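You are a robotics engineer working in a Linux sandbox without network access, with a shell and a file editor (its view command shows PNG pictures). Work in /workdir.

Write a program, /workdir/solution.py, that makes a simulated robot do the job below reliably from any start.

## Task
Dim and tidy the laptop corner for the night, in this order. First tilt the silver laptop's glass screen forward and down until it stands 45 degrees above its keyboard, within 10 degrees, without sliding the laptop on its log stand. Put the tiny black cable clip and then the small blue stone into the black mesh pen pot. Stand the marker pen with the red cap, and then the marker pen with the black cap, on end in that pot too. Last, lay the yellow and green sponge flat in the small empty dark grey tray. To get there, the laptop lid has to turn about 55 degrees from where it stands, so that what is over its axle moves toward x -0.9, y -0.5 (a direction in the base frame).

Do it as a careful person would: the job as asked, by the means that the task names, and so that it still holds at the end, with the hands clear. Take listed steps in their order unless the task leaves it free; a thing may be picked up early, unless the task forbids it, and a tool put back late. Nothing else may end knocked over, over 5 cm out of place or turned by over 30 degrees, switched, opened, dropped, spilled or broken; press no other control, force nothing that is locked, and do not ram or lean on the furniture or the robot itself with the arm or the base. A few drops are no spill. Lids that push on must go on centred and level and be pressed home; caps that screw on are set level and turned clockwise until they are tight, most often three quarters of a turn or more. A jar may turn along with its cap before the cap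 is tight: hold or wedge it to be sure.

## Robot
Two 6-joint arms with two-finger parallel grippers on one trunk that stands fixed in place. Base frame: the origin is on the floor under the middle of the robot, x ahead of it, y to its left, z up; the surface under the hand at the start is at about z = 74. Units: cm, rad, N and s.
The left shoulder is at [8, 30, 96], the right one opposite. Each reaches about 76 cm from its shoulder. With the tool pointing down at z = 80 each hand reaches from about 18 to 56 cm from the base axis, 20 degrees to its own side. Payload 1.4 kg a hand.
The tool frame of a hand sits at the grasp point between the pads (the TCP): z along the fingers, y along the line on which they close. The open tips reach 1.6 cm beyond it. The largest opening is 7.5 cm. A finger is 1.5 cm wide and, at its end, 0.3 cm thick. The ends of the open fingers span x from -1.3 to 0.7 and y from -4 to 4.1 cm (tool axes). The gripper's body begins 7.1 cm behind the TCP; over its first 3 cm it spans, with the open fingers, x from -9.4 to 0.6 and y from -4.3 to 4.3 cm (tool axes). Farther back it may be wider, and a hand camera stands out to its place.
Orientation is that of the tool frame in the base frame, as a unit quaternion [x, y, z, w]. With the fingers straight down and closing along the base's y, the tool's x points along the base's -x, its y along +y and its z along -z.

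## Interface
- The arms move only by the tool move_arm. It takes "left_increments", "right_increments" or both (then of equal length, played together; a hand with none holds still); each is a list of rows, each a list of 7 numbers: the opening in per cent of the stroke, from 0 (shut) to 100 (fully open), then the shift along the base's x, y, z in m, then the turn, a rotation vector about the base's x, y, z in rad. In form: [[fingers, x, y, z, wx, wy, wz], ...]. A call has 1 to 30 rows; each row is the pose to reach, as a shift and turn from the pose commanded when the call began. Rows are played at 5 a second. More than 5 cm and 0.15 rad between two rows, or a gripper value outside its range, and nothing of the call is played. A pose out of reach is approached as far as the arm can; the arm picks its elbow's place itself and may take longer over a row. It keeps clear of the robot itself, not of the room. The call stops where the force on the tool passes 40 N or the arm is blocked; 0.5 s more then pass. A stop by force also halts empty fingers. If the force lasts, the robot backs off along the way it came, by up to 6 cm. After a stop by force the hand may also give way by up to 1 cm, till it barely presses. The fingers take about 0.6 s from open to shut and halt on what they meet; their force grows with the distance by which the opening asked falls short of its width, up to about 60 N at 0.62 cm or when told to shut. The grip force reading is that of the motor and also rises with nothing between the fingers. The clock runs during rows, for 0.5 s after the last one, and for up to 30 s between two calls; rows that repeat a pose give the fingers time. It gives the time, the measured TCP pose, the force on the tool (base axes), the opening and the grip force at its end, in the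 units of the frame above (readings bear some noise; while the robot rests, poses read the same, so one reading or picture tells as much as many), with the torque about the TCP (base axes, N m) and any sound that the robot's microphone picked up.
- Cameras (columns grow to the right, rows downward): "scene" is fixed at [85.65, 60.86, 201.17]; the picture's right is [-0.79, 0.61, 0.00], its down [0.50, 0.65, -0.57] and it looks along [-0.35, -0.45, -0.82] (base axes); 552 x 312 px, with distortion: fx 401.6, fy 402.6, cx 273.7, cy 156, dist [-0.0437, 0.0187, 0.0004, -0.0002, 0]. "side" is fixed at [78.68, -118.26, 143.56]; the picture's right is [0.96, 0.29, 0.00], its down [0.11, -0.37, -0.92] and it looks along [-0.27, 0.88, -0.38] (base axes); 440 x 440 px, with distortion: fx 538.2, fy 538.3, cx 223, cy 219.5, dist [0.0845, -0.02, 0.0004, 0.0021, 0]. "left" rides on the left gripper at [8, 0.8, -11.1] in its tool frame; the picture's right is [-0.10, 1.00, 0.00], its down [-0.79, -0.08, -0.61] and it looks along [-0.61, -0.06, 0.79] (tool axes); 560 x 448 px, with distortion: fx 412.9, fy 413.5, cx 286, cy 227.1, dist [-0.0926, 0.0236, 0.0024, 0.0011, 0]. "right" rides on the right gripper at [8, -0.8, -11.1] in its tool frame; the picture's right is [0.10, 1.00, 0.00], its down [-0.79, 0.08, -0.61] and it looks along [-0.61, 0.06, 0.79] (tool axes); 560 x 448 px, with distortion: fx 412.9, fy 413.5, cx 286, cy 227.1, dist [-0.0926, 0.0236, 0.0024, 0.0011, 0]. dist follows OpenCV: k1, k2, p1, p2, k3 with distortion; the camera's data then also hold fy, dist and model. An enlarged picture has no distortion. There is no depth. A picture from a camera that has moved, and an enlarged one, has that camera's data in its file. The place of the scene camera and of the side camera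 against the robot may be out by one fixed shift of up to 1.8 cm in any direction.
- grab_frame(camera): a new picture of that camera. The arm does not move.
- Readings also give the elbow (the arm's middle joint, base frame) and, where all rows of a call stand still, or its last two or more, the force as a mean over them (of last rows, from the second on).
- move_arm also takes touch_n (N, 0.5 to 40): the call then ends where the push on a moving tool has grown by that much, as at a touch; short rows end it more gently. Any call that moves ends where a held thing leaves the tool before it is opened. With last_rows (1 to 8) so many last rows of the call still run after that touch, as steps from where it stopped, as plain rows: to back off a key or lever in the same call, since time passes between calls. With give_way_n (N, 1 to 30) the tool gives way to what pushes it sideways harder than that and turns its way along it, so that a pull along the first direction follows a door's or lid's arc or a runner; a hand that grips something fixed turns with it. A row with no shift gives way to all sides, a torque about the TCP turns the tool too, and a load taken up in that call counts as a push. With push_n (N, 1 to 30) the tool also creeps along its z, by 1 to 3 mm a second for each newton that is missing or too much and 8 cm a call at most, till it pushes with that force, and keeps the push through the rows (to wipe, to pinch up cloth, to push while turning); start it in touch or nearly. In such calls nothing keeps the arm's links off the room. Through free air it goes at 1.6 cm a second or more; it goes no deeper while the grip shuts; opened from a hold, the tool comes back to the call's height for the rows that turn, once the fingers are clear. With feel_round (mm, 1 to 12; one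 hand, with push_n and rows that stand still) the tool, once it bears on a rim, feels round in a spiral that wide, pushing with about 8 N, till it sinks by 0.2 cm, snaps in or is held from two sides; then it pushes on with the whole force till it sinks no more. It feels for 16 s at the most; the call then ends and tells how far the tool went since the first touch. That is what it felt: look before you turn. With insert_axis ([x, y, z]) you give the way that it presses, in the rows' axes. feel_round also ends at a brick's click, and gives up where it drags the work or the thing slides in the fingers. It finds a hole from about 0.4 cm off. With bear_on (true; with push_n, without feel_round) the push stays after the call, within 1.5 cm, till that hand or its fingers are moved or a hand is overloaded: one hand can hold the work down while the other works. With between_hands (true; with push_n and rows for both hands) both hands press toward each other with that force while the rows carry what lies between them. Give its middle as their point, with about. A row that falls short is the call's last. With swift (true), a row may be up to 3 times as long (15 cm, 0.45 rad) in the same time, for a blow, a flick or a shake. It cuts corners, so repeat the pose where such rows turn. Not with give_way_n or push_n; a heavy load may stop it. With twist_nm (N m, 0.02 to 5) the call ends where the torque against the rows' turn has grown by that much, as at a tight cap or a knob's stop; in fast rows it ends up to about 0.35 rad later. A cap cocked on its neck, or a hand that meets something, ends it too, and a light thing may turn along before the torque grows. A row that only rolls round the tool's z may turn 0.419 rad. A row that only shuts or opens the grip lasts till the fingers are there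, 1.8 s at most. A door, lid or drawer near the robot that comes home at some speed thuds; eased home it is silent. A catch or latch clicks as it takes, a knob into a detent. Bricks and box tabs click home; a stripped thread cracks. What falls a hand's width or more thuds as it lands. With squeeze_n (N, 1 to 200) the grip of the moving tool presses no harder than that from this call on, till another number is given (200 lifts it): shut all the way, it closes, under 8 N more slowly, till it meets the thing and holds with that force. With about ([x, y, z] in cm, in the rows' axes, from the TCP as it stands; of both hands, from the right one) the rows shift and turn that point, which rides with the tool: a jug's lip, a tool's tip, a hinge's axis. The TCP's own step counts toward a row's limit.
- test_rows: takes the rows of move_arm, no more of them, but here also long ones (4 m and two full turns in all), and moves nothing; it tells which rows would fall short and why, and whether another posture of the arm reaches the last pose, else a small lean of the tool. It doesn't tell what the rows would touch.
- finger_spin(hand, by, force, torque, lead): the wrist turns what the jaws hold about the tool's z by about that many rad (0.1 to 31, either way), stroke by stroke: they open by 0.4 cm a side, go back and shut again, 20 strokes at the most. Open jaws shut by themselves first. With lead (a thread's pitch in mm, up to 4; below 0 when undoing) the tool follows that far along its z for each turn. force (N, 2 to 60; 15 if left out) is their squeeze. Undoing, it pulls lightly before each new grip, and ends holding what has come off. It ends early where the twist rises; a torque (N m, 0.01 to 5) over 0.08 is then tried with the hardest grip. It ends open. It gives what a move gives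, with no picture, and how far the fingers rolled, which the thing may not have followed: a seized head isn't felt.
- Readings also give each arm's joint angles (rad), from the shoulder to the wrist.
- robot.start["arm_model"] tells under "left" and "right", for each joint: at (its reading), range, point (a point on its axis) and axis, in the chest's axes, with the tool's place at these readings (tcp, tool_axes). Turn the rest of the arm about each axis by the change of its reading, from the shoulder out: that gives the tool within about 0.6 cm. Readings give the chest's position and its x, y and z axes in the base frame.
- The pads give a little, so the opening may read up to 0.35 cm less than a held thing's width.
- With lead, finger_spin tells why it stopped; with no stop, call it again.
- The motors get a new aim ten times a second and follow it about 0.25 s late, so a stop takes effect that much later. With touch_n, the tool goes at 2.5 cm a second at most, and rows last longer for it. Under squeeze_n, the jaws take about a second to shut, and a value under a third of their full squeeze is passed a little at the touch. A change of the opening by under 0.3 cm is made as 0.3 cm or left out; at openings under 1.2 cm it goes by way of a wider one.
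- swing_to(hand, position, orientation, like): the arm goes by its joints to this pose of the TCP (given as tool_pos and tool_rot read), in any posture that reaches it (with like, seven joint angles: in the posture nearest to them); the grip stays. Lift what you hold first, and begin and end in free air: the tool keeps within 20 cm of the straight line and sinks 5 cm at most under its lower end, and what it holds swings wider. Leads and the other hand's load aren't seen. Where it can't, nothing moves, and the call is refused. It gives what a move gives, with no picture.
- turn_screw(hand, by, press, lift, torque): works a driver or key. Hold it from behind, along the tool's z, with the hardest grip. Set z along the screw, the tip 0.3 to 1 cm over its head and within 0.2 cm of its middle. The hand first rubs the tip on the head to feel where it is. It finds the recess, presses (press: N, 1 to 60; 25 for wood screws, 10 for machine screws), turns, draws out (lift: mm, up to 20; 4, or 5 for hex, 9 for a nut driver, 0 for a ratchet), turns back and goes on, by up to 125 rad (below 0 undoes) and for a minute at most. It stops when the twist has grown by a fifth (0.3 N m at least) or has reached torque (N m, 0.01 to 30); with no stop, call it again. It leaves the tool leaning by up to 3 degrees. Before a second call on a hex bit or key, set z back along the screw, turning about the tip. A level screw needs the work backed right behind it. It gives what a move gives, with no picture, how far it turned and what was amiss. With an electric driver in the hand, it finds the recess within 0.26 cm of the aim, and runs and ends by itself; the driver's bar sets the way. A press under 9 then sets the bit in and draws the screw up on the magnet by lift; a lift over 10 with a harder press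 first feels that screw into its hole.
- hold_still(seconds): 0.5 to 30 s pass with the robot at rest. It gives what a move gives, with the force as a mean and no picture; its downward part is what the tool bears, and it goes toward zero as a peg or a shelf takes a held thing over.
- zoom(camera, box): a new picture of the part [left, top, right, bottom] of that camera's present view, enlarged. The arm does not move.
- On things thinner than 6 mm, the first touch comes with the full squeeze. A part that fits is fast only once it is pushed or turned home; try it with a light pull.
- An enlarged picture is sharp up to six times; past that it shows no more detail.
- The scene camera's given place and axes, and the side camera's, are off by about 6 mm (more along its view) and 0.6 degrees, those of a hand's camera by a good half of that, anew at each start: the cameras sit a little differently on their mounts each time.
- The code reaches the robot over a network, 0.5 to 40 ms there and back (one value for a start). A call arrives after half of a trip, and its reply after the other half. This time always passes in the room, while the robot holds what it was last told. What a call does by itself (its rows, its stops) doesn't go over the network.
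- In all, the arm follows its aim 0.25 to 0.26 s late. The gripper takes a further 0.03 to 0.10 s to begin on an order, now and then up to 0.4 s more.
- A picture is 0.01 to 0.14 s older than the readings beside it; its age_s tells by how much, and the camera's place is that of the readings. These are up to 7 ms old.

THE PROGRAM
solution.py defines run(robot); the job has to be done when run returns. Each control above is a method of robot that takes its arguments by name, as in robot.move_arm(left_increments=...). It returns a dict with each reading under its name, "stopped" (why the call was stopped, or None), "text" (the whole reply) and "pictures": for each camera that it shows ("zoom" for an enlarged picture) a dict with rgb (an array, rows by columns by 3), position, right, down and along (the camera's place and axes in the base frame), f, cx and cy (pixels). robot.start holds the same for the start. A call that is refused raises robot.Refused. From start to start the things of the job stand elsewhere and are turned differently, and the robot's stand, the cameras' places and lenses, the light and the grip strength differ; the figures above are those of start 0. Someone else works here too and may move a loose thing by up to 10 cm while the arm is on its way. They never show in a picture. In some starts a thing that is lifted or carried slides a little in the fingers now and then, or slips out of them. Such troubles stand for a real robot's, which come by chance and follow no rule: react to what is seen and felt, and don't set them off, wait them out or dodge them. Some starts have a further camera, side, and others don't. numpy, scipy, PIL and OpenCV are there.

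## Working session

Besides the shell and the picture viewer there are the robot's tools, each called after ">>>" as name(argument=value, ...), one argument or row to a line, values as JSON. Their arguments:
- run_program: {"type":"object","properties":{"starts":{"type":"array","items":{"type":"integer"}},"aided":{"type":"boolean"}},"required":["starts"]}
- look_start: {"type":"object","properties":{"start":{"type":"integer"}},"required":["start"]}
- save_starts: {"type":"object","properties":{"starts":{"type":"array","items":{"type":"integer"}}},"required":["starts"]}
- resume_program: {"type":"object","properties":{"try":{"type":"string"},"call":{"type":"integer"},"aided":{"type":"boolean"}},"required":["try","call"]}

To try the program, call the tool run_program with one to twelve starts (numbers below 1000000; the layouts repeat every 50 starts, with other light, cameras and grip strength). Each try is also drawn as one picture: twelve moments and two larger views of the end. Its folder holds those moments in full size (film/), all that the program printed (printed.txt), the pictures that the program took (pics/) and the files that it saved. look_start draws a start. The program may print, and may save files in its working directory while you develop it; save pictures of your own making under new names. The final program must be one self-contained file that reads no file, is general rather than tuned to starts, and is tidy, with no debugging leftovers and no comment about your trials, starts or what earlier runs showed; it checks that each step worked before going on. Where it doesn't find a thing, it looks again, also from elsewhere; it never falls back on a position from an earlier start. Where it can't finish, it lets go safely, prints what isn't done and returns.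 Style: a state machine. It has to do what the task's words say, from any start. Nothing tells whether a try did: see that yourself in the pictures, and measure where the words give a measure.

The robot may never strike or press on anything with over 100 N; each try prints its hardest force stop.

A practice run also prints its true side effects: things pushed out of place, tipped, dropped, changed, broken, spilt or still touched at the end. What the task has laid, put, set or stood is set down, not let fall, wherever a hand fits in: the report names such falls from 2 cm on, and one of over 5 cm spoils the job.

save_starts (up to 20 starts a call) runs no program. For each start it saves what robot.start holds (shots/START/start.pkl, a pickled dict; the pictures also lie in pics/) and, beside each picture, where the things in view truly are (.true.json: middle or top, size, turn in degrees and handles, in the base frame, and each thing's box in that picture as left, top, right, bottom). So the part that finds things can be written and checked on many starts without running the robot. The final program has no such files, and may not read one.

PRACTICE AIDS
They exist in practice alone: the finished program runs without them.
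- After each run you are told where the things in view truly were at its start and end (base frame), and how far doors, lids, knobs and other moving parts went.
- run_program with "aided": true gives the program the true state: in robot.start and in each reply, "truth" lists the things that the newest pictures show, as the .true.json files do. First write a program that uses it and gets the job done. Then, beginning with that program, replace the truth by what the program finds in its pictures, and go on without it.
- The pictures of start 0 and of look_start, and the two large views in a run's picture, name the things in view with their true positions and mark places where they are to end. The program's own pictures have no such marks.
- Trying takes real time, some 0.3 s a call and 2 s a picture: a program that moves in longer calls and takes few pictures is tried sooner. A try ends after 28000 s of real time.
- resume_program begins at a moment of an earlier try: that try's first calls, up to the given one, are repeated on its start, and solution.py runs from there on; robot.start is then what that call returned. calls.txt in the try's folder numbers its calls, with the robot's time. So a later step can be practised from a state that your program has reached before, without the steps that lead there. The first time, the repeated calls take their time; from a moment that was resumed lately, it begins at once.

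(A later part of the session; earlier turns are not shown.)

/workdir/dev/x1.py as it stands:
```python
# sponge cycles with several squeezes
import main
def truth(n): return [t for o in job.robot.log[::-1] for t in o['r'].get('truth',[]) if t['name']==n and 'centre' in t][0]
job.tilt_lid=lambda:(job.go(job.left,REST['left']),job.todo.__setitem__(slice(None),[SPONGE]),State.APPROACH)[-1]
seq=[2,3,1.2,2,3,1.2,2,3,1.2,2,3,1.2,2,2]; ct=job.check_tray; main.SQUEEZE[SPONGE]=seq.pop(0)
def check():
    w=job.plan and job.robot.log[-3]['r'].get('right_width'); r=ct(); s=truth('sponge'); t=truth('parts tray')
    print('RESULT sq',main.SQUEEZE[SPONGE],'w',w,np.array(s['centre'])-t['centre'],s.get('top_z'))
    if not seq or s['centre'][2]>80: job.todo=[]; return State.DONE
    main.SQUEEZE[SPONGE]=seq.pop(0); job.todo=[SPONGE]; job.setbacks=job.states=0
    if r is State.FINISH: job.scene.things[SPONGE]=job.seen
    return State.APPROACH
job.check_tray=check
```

View /workdir/view/a.png

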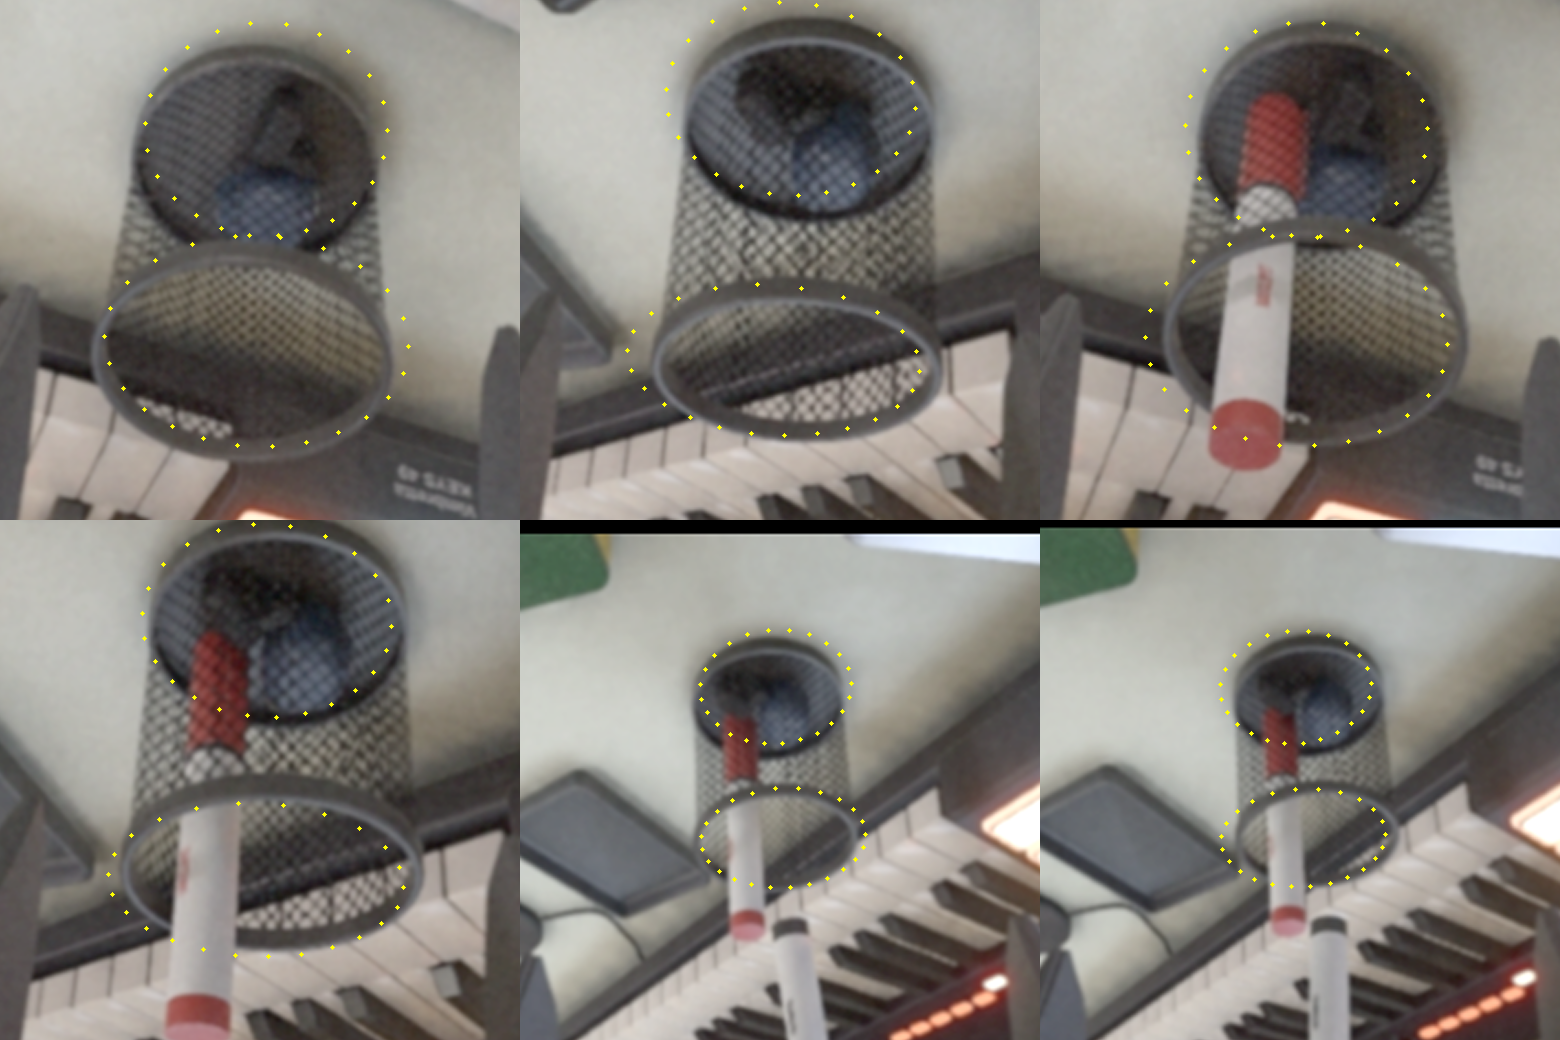

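```bash
cd /workdir && ls && cat build.sh && wc -l src/*.py && cat src/p5_plans.py
```

```text
__pycache__
build.sh
dev
main.py
pics
runs
shots
solution.py
src
start0
view
#!/bin/sh
# ./build.sh [final | RUN CALL [STATE]]   (EXP=x1.py STOP=approach in the environment)
cd /workdir; cat src/p*.py > main.py; python3 -c "import ast;ast.parse(open('main.py').read())"
if [ "$1" = final ]; then cp main.py solution.py; exit; fi
cp dev/wrap.py solution.py
if [ -n "$2" ]; then sed -i "s/^RESUME=None/RESUME=('$1',$2,'$3')/" solution.py; fi
if [ -n "$EXP" ]; then sed -i "s/^EXP=None/EXP='$EXP'/" solution.py; fi
if [ -n "$STOP" ]; then sed -i "s/^STOP=None/STOP='$STOP'/" solution.py; fi
   116 src/p1_geometry.py
   236 src/p2_arm.py
   596 src/p3_vision.py
   190 src/p4_scene.py
   437 src/p5_plans.py
   505 src/p6_job.py
  2080 total
# ------------------------------------------------------------------------------------ plans

CLUTTER_HEIGHT = 6.5                 # taken for whatever stands on the desk and is not known
AMPLE = 2.5                          # more clearance than this is no better
HOVER = 6.0
HOOK = (FINGER_EDGE, 0, -1.5)        # the point of the fingers that draws the lid


@dataclass
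class Hold:
    """A thing in the hand: its pose in tool axes and, for a marker, which end is its foot."""
    kind: Kind
    pose: np.ndarray
    foot: int = 0
    width: float = 0.0

    def __post_init__(self):
        """The fingers centre what they grip, and square it up if it is long."""
        inside = (0, 0, self.kind.size[2] / 2)
        middle, side = apply(self.pose, inside), self.pose[:3, 1]
        if self.kind in (*MARKERS, SPONGE):
            self.pose = turn(*np.cross(side, (0, np.sign(side[1]), 0))) @ self.pose
        self.pose = placed(self.pose, middle * [1, 0, 1], inside)

    def parts(self):
        return [apply(self.pose, part.points) for part in self.kind.parts]

    def ends(self):
        """A marker's foot and head in tool axes."""
        return apply(self.pose, [(end * MARKER_END, 0, MARKER_AXIS) for end in (self.foot, -self.foot)])

    def spheres(self):
        length, width, height = self.kind.size
        radius = min(width, height) / 2
        xs = np.linspace(radius - length / 2, length / 2 - radius, int(length / radius) - 1)
        points = list(product(xs, {radius - width / 2, width / 2 - radius}, (height / 2,)))
        return np.c_[apply(self.pose, points), np.full(len(points), radius)]


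def find_held(view, tool, hold):
    """The hold of a marker as the other hand's camera shows it, or None. It may have turned between the fingers."""
    grip = np.array([apply(invert(hold.pose), (0, 0, 0))[0], 0, MARKER_AXIS])
    kind = replace(hold.kind, parts=tuple(replace(part, points=part.points - grip) for part in hold.kind.parts))
    camera, view.camera = view.camera, invert(tool @ hold.pose @ shift(*grip)) @ view.camera
    leeway = np.array([0.7, 0.5, 0.7, 0.04, 0.1])
    fits = [refine(Thing(kind, (x, 0, 0, 0, pitch), "tone"), [view], (12, 7, 4), leeway)
            for x in (0, -0.9, 0.9) for pitch in np.arange(-7, 8) * 0.09]
    quality, best = max(((edge_match(marker, [view]) - np.abs(marker.state) @ (0.03, 0.03, 0.03, 0, 0.1), marker)
                         for marker in fits), key=lambda fit: fit[0])
    view.camera = camera
    print("held", round(quality, 2), best.state)
    return replace(hold, pose=hold.pose @ shift(*grip) @ best.pose @ shift(*-grip)) if quality > 0.4 else None


def resting(kind, pose):
    return Thing(kind, (*pose[:2, 3], DESK, np.arctan2(pose[1, 0], pose[0, 0]), 0))


@dataclass
class Plan:
    """A pose for the tool, how good it is and how far the fingers are open there."""
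    score: float
    pose: np.ndarray
    opening: float = 0.0
    hold: Hold = None
    heading: float = 0.0             # for a marker, the way in which the hand faces ...
    way: list = None                 # ... and its foot's places, from the pot's middle, with its directions there


def best_of(plans):
    return max(filter(None, plans), key=lambda plan: plan.score, default=None)


def outside(excess):
    """The signed distance from a box, given by how much a point exceeds it along each axis."""
    return np.linalg.norm(np.maximum(excess, 0), axis=-1) + np.minimum(excess.max(axis=-1), 0)


class Room:
    """Everything that an arm and its load have to keep clear of."""

    def __init__(self, scene, arm, hold=None, ignore=()):
        self.arm, self.scene = arm, scene
        self.load = hold.spheres() if hold else np.zeros((0, 4))
        self.pot = scene.things.get(POT)
        boxes = [(shift(-5, 0, 76), (36, 100, 20))]
        for kind, thing in scene.things.items():
            if kind is LID:
                level = shift(*thing.state[:3]) @ turn(z=thing.state[3])
                boxes.append((level @ shift(10.5, 0, -5.2), (24.5, LID_WIDTH + 1, 11)))
                if kind not in ignore:
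                    boxes.append((thing.pose @ shift(x=LID_LENGTH / 2), (LID_LENGTH + 0.5, LID_WIDTH + 0.5, 1.4)))
            elif kind is not POT and kind not in ignore:
                boxes.append((thing.pose @ shift(z=kind.size[2] / 2), kind.size))
        self.boxes = np.array([invert(pose)[:3] for pose, _ in boxes])
        self.halves = np.array([size for _, size in boxes]) / 2
        other = next(other for other in scene.arms if other is not arm)
        fingers = [(*apply(other.tool(), (x, y * other.width, z)), radius)
                   for x, z, radius in ((-0.5, 0, 1.8), (-2.5, -4, 3.3)) for y in (-0.5, 0.5)]
        markers = [(*point + self.pot.state[:3], MARKER_RADIUS) for points in scene.standing.values() for point in points]
        self.spheres = np.r_[other.skin(other.joints, other.width)[-25:], fingers + markers]

    def distances(self, points):
        """How far each point is from the nearest thing, the desk's top aside."""
        local = np.einsum("bij,pj->pbi", self.boxes[..., :3], points) + self.boxes[..., 3]
        distances = [outside(np.abs(local) - self.halves).min(axis=1),
                     outside(np.c_[self.scene.from_clutter(points), points[:, 2] - DESK - CLUTTER_HEIGHT]),
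                     (np.linalg.norm(points[:, None] - self.spheres[:, :3], axis=2) - self.spheres[:, 3]).min(axis=1)]
        if self.pot:
            radius = np.linalg.norm(points[:, :2] - self.pot.state[:2], axis=1)
            wall = np.abs(radius - POT_RADIUS + POT_WALL / 2) - POT_WALL / 2
            distances.append(outside(np.c_[wall, points[:, 2] - DESK - POT_HEIGHT]))
        return np.min(distances, axis=0)

    def clearance(self, joints, width, landing=False):
        """The least gap round the arm and its load. On landing, load and fingertips may meet the desk."""
        skin = self.arm.skin(joints, width)
        hand = skin[:-7]
        column = np.linalg.norm(hand[:, :2] - self.arm.base[:2], axis=1) - hand[:, 3] - 5.0
        if not landing:
            skin = np.r_[skin, np.c_[apply(self.arm.tool(joints), self.load[:, :3]), self.load[:, 3]]]
        above = skin[:, 2] - skin[:, 3] - DESK + (skin[:, 3] < 1.3) * (AMPLE if landing else 0)
        return min((self.distances(skin[:, :3]) - skin[:, 3]).min(), above.min(), column.min())

    def gap(self, poses, width, landing=False):
        """The least clearance in these poses, up to what is ample; below 0 if one is out of reach."""
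        gap = AMPLE
        for pose in poses:
            joints = self.arm.solve(pose)
            if joints is None or gap < 0:
                return -99.0
            limit = np.minimum(joints - JOINT_LOW, JOINT_HIGH - joints).min()
            gap = min(gap, 30 * limit, max(0.35, 25 * (joints[2] - STRETCHED)), self.clearance(joints, width, landing))
        return gap

    def route(self, goal, width):
        """A joint path to the goal that keeps clear of everything."""
        arm = self.arm

        def raised(joints, height):
            pose = arm.tool(joints)
            inward = -toward(joints[0])
            options = (arm.solve(shift(*(height * share * UP + back * inward)) @ pose)
                       for share in (1, 0.5) for back in (0, 4, 8))
            return next((option for option in options if option is not None and option[2] > STRETCHED + 0.1), joints)

        def margin(path):
            steps = [arm.joints] + arm.subdivide(arm.joints, path, 2.5)
            gaps = np.array([self.clearance(joints, width) for joints in steps])
            count = np.arange(len(steps))
            needed = np.minimum(np.minimum(gaps[0] + 0.5 * count, gaps[-1] + 0.5 * count[::-1]), AMPLE + 1)
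            return (gaps - needed).min() + 0.4

        hubs = [arm.solve(placed(pointing(0, tilt), arm.base + (x, 0, 4))) for x, tilt in ((28, 0.3), (32, 0.9))]
        paths = [[goal]] + [[raised(arm.joints, height), *hub, raised(goal, height), goal]
                            for hub in ([], hubs[:1], hubs[1:]) for height in (4, 9, 15)]
        best = (-np.inf, None)
        for path in paths:
            best = max(best, (margin(path), path), key=lambda option: option[0])
            if best[0] >= 0:
                break
        if best[0] < -2.0:
            raise Setback("there is no clear way")
        return best[1]

    def distrust(self, pose):
        """What a pose loses by being like those that have failed."""
        steps = [difference(pose, failed) for failed in self.scene.failures]
        return sum(2 * np.exp(-np.linalg.norm(step[:3]) / 2 - np.linalg.norm(step[3:]) / 0.3) for step in steps)

    def bearing(self, point):
        return np.arctan2(*(point[:2] - self.arm.base[:2])[::-1])


def share_in_view(arm, pose, hidden, points):
    """The share of these points that the camera would show in a pose of the tool."""
    return np.mean(sample(hidden, project(arm.lens, pose @ arm.camera_mount(), points), outside=1) == 0)


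def viewpoints(room, thing, width, load=(), like=None):
    """Poses from which the hand's camera sees a thing well, the best first; if possible, turned like a given one."""
    arm, corners = room.arm, apply(thing.pose, thing.kind.points)
    hidden, mount, middle = hand_mask(arm, width, load), arm.camera_mount(), corners.mean(axis=0)
    turns = [(pointing(room.bearing(middle) + turned, tilt), 2 + abs(turned))
             for turned in (0, -0.5, 0.5, -1.0, 1.0) for tilt in (-0.15, 0.05, 0.25, 0.45)]
    plans = []
    for (pose, cost), distance, pixel in product(turns + ([] if like is None else [(like, 0)]), (23, 28, 34, 41),
                                                 ((286, 100), (286, 135), (130, 120), (440, 120))):
        ray = np.linalg.solve(arm.lens, (*pixel, 1))
        pose = placed(pose, middle, apply(mount, distance * ray / np.linalg.norm(ray)))
        shown = share_in_view(arm, pose, hidden, corners)
        if shown < 0.7 or room.gap([pose], width) < AMPLE:
            continue
        sight = np.linspace(middle, apply(pose, mount[:3, 3]), 12)[1:7]
        blocked = thing.kind is not POT and room.distances(sight + [0, 0, 1.5]).min() < 1.5
        plans.append(Plan(20 * shown - 0.1 * distance - cost - abs(pixel[0] - 286) / 200 - 5 * blocked, pose))
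    poses = []
    for plan in sorted(plans, key=lambda plan: -plan.score):
        if all(np.linalg.norm((plan.pose @ mount - pose @ mount)[:2, 3]) > 11 for pose in poses):
            poses.append(plan.pose)
    return poses


def watchpoints(room, tool, hold):
    """Poses from which a hand's camera sees, from the side, the other hand hold a marker over the pot."""
    arm, pot = room.arm, room.pot
    points = np.r_[pot.state[:3] + ring(5, 8, POT_HEIGHT), pot.state[:3] + ring(4, 4), np.linspace(*apply(tool, hold.ends()), 6)]
    hidden, mount = hand_mask(arm, STROKE), arm.camera_mount()
    middle, plans = pot.state[:3] + (POT_HEIGHT + 2) * UP, []
    for heading, tilt, distance, row in product(np.arange(-1.6, -0.1, 0.2), (0.2, 0.35, 0.5, 0.65), (27, 32, 38, 45), (150, 190)):
        ray = np.linalg.solve(arm.lens, (286, row, 1))
        pose = placed(pointing(heading, tilt), middle, apply(mount, distance * ray / np.linalg.norm(ray)))
        shown = share_in_view(arm, pose, hidden, points)
        if shown < 0.85 or room.gap([pose, shift(z=3) @ pose, shift(y=-2) @ pose], STROKE) < AMPLE:
            continue
        eye = apply(pose, mount[:3, 3])
        blocked = np.mean((room.distances(np.linspace(points[:-1], eye, 16)[4:].reshape(-1, 3)) < 1).reshape(12, -1).any(axis=0))
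        sight = (middle - eye) / distance
        sideways = abs(sight @ tool[:3, 1]) / np.linalg.norm(sight[:2])
        plans.append(Plan(10 * (shown - blocked) + 5 * sideways - 0.07 * distance - 4 * abs(sight[2] + 0.6), pose))
    return [plan.pose for plan in sorted(plans, key=lambda plan: -plan.score)]


def pinch(spot, heading, tilt, lean, tip_height, opening):
    """The pose whose fingers close on a spot, with their lowest corner this high above the desk."""
    pose = turn(z=heading) @ turn(x=lean) @ pointing(0, tilt)
    tips = DESK + tip_height + FINGER_EDGE * abs(np.sin(tilt)) + opening / 2 * abs(np.sin(lean))
    return placed(pose, spot, (0, 0, TIP - (spot[2] - tips) / -pose[2, 2]))


def grasps(room, thing):
    """The ways to take a thing from the desk."""
    kind, yaw = thing.kind, thing.state[3]
    if kind in MARKERS:
        ways = [((end * (MARKER_END - 1.9), 0, MARKER_AXIS), yaw + (end < 0) * np.pi, -end, 0.2 * (end < 0))
                for end in (1, -1)]
        ways += [((0, 0, MARKER_AXIS), yaw + turned, 0, 0) for turned in (0, np.pi)]
        tip_height, openings = 0.1, (4.6, 3.5)
    elif kind is SPONGE:
        ways = [((x, 0, 2.3), yaw + turned, 0, 0.3 * abs(x)) for x in (0, -2, 2) for turned in (0, np.pi)]
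        tip_height, openings = 1.6, (STROKE,)
    elif kind is STONE:
        ways = [((0, 0, 1.2), yaw + turned, 0, 0.8 * abs(np.sin(turned))) for turned in np.arange(12) * np.pi / 6]
        tip_height, openings = 0.3, (5.6, 4.8)
    else:
        ways = [((0, 0, 0.7), yaw + turned, 0, 0.5 * abs(np.sin(turned))) for turned in np.arange(4) * np.pi / 2]
        tip_height, openings = 0.15, (4.6, 3.8)
    plans = []
    for (spot, heading, foot, cost), tilt, lean, opening in product(
            ways, (-0.42, -0.28, -0.14, 0, 0.14, 0.28, 0.42, 0.6), (0,) if kind is SPONGE else (0, -0.2, 0.2), openings):
        pose = pinch(apply(thing.pose, spot), heading, tilt, lean, thing.state[2] - DESK + tip_height, opening)
        gap = room.gap([pose, shift(z=HOVER) @ pose], opening, landing=True)
        if gap > 0:
            cost += 0.3 * (openings[0] - opening) + 5 * abs(lean) + (0 if kind in MARKERS else 1.5 * abs(tilt))
            cost += 0.2 * abs(wrapped(heading - room.bearing(thing.state)))
            cost += room.distrust(pose)
            plans.append(Plan(gap - cost, pose, opening, Hold(kind, invert(pose) @ thing.pose, foot, kind.size[1])))
    return sorted(plans, key=lambda plan: -plan.score)


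def plan_lowering(room, hold):
    """The pose that holds a small thing as deep in the pot as the fingers can go and open. The far side
    is best: it leaves the near side of the floor to the markers."""
    rim, opening = np.r_[room.pot.state[:2], DESK + POT_HEIGHT], hold.width + 0.7
    options = product((0, -0.3, 0.3), (0.25, 0.4, 0.55, 0.7, 0.85), np.arange(0.5, 4.1, 0.5), (0, 0.6, 1.2, 1.8))
    best = None
    for score, turned, tilt, depth, far in sorted(((o[2] + 1.3 * o[3] - abs(o[0]), *o) for o in options), reverse=True):
        if best and best.score > score + 8:
            break
        heading = room.bearing(rim) + turned
        pose = placed(pointing(heading, tilt), rim - depth * UP + far * toward(heading), (0, 0, TIP))
        gap = room.gap([pose, shift(z=depth + 3) @ pose], opening)
        if gap > 0.3:
            best = best_of((best, Plan(score + 10 * min(gap, 0.8) - room.distrust(pose), pose, opening)))
    return best


def floor_room(scene, spots):
    """How much room a marker's foot has at these spots of the pot's floor."""
    taken = [(*spot, 1.75 if kind is STONE else 1.3) for kind, spot in scene.lying.items()]
    taken += [(*points[0, :2], MARKER_RADIUS + 0.3) for points in scene.standing.values()]
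    taken = np.array(taken + [(*spot, 0.6) for spot in scene.blocked] + [(99, 99, 0)])
    return (np.linalg.norm(spots[:, None, :2] - taken[:, :2], axis=2) - taken[:, 2]).min(axis=1) - MARKER_RADIUS


def landings(scene, bearing):
    """Spots by the pot's wall at which a marker's foot may come down, with their scores. The first
    marker leaves a good spot to the second, if it can a nearer one."""
    spots = ring(2.8, 24, POT_FLOOR)
    free = floor_room(scene, spots)
    scores = 4 * np.tanh(1.2 * free + 0.25)
    if not scene.standing:
        left = np.minimum(free, np.linalg.norm(0.42 * spots[:, None, :2] - spots[:, :2], axis=2) - 2.6)
        second = (4 * np.tanh(1.2 * left + 0.25) - 0.15 * spots @ toward(bearing)).max(axis=1)
        scores += second - second.max()
    return zip(spots, scores)


def beside_marker(scene, way):
    """The least gap, up to what is enough, between a marker on its way and one that stands in the pot."""
    swept = np.array([foot + np.linspace(0, 1.4, 12)[:, None] * lean for foot, lean in way]).reshape(-1, 1, 3)
    gaps = [np.linalg.norm(swept - other, axis=-1).min() - 2 * MARKER_RADIUS for other in scene.standing.values()]
    return min(gaps + [1.0])


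def ways_in(scene, spot):
    """The ways, with their scores, on which a marker's foot goes from over the rim to a spot of the floor."""
    heights = (5.4, 4.2, 2.4, 0.6, -1.3) if scene.standing else (3.0, 1.8, 0.6, -1.3)
    for entry, share in product(np.r_[ring(2.1, 12, POT_HEIGHT), ring(1.1, 6, POT_HEIGHT)], (0.5, 0.8)):
        gate, lean = entry * [share, share, 1], entry - spot
        places = [gate + height * UP for height in heights] + [(entry + spot) / 2 + 1.2 * UP]
        way = [(place, lean) for place in places + [spot + height * UP for height in (3.2, 1.3, 0)]]
        past = min([np.linalg.norm((gate - other[-1])[:2]) - 3.1 for other in scene.standing.values()] + [0])
        if np.linalg.norm(lean[:2]) < 3.6:
            cost = 2 * np.linalg.norm(gate[:2]) * (share - 0.5) + 0.4 * np.linalg.norm((entry - 0.4 * spot)[:2])
            yield 3 * (beside_marker(scene, way[3:]) + past) - cost, way


def ways_up(scene, spot, bearing):
    """The ways, with their scores, on which a marker's foot slides inward from a spot and its head goes toward
    the rim. It leans a little, so that it comes to rest on the rim; the first leans away from the robot."""
    for inward, turned in product((0.42, 0.65), (0, 0.6, -0.6, 1.2, -1.2, 2.0, -2.0, np.pi)):
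        foot, rest = spot * [inward, inward, 1], apply(turn(z=turned), spot * [0.82, 0.82, 0])
        lean = rest + POT_HEIGHT * UP - foot
        way = [(foot + 0.4 * UP, lean), (foot, lean)]
        cost = 1.2 * np.linalg.norm(lean[:2]) + 6 * inward - min(floor_room(scene, foot[None])[0] + 0.3, 0)
        yield 3 * beside_marker(scene, way) - cost + (0 if scene.standing else 0.3 * rest @ toward(bearing)), way


def standing_pose(hold, heading, foot, lean):
    """The pose that holds a marker with its foot at a place and its head in a direction from there."""
    ends = hold.ends()
    axis = (ends[1] - ends[0]) / (2 * MARKER_END)
    pose = pointing(heading, np.arctan2(-axis[0], -axis[2]))
    return placed(turn(*np.cross(pose[:3, :3] @ axis, lean / np.linalg.norm(lean))) @ pose, foot, ends[0])


def plan_standing(scene, room, hold):
    """The way on which a marker goes to a free spot of the pot's floor and is set upright there."""
    middle, opening = room.pot.state[:3], hold.width + 1.6
    bearing = room.bearing(middle)

    def first_clear(ways, heading, steps):
        for score, way in ways:
            poses = (standing_pose(hold, heading, middle + way[step][0], way[step][1]) for step in steps)
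            gap = room.gap(poses, opening, landing=True)
            if gap > 0.25:
                return score + 2 * min(gap, 1.0), way
        return -np.inf, None

    options = []
    for spot, score in landings(scene, bearing):
        inward, upward = (sorted(ways, key=lambda way: -way[0])[:10]
                          for ways in (ways_in(scene, spot), ways_up(scene, spot, bearing)))
        options += [(score - 0.5 * abs(turned), inward, upward, bearing + turned) for turned in (0, -0.35, 0.35, -0.7, 0.7)]
    best = None
    for score, inward, upward, heading in sorted(options, key=lambda o: -(o[0] + o[1][0][0] + o[2][0][0]))[:60]:
        if best and best.score > score + inward[0][0] + upward[0][0] + 3.2:
            break
        up_score, way_up = first_clear(upward, heading, (-1,))
        in_score, way_in = first_clear(inward if way_up else (), heading, (-1, 0, -5, -3))
        if way_in:
            pose = standing_pose(hold, heading, middle + way_in[-1][0], way_in[-1][1])
            score += in_score + up_score - room.distrust(pose)
            best = best_of((best, Plan(score, pose, opening, heading=heading, way=way_in + way_up)))
    return best


def plan_laying(room, hold, tray):
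    """The pose that lays the sponge in the tray. Where the arm must lean to reach it, the near edge lands first."""
    near = np.sign(apply(invert(tray.pose), room.arm.base)[1])
    edge = near * SPONGE.size[1] / 2
    plans = []
    for turned, lean, along in product((0, np.pi), (0, 0.1, 0.2, 0.3, 0.4), (0, -0.7, 0.7)):
        rest = shift(along, edge - 0.6 * near * lean, TRAY_FLOOR) @ turn(x=-near * lean) @ shift(y=-edge) @ turn(z=turned)
        pose = tray.pose @ rest @ invert(hold.pose)
        gap = room.gap([pose, shift(z=HOVER) @ pose], STROKE, landing=True)
        if gap > 0.3:
            plans.append(Plan(min(gap, 1.5) - 6 * lean - 0.7 * abs(along) - room.distrust(pose), pose, STROKE))
    return best_of(plans)


def plan_placing(scene, arm, hold):
    """The pose that takes a held thing to where it belongs, or None."""
    if hold.kind is SPONGE:
        return plan_laying(Room(scene, arm, hold, (SPONGE, TRAY)), hold, scene.things[TRAY])
    room = Room(scene, arm, hold, (hold.kind,))
    if hold.kind in MARKERS:
        return plan_standing(scene, room, hold) if hold.foot else None
    return plan_lowering(room, hold)


def plan_grasp(scene, arm, thing):
    """The best way to take a thing, and whether the thing can then be placed without taking it anew."""
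    in_tray = scene.things[TRAY].covers(thing.state[:3], 0)
    options = grasps(Room(scene, arm, ignore=(thing.kind, TRAY if in_tray else None)), thing)
    if thing.kind in (CLIP, STONE) or not options:
        return next(iter(options), None), True
    firsts = {}
    for option in options:
        firsts.setdefault(tuple(np.round(option.hold.pose[[0, 0, 2], [3, 0, 0]] * [0.5, 1, 10])), option)
    pairs = ((option, plan_placing(scene, arm, option.hold)) for option in firsts.values())
    direct = best_of(islice((replace(option, score=option.score + placing.score) for option, placing in pairs if placing), 5))
    return (direct, True) if direct else (options[0], False)


def plan_setting_down(room, hold, count=12):
    """Poses that put a held thing back on a bare part of the desk, lying as it lay before."""
    plans = []
    for x, y, yaw in product(np.arange(29, 48, 3), np.arange(-45, -10, 3), np.arange(8) * np.pi / 4):
        rest = shift(x, y, DESK + 0.1) @ turn(z=yaw)
        pose = rest @ invert(hold.pose)
        spheres = hold.spheres()
        free = (room.distances(apply(pose, spheres[:, :3])) - spheres[:, 3]).min()
        if free > 1.5:
            plans.append(Plan(min(free, 4.0) - 0.05 * np.hypot(x - 36, y + 28), pose, hold.width + 1.6))
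    plans.sort(key=lambda plan: -plan.score)
    reachable = (plan for plan in plans if room.gap([plan.pose, shift(z=HOVER) @ plan.pose], plan.opening, True) > 1)
    return list(islice(reachable, count))


def plan_tilting(room, lid, angle):
    """Poses in which a finger's straight edge hooks over the lid's top edge and draws it to an angle."""
    plans = []
    for along, turned, tilt in product((0, -5), (0, -0.15, -0.3), np.arange(0.5, 1.2, 0.1)):
        poses = []
        for share in np.linspace(0, 1, 14):
            now = (lid.state[4] + 3 * DEG) * (1 - share) + angle * share
            edge = apply(thing_pose(np.r_[lid.state[:4], now]), (LID_LENGTH, along, 0.3))
            pose = pointing(lid.state[3] + np.pi + turned, tilt * (1 - share) + 0.8 * share)
            poses.append(placed(pose, edge, HOOK))
        poses = [shift(z=4.5) @ poses[0], *poses, shift(z=5) @ poses[-1]]
        if room.gap(poses, 0) >= AMPLE:
            plans.append((tilt + 0.02 * abs(along) + 0.3 * abs(turned), poses))
    return min(plans, key=lambda plan: plan[0], default=(0, None))[1]
```

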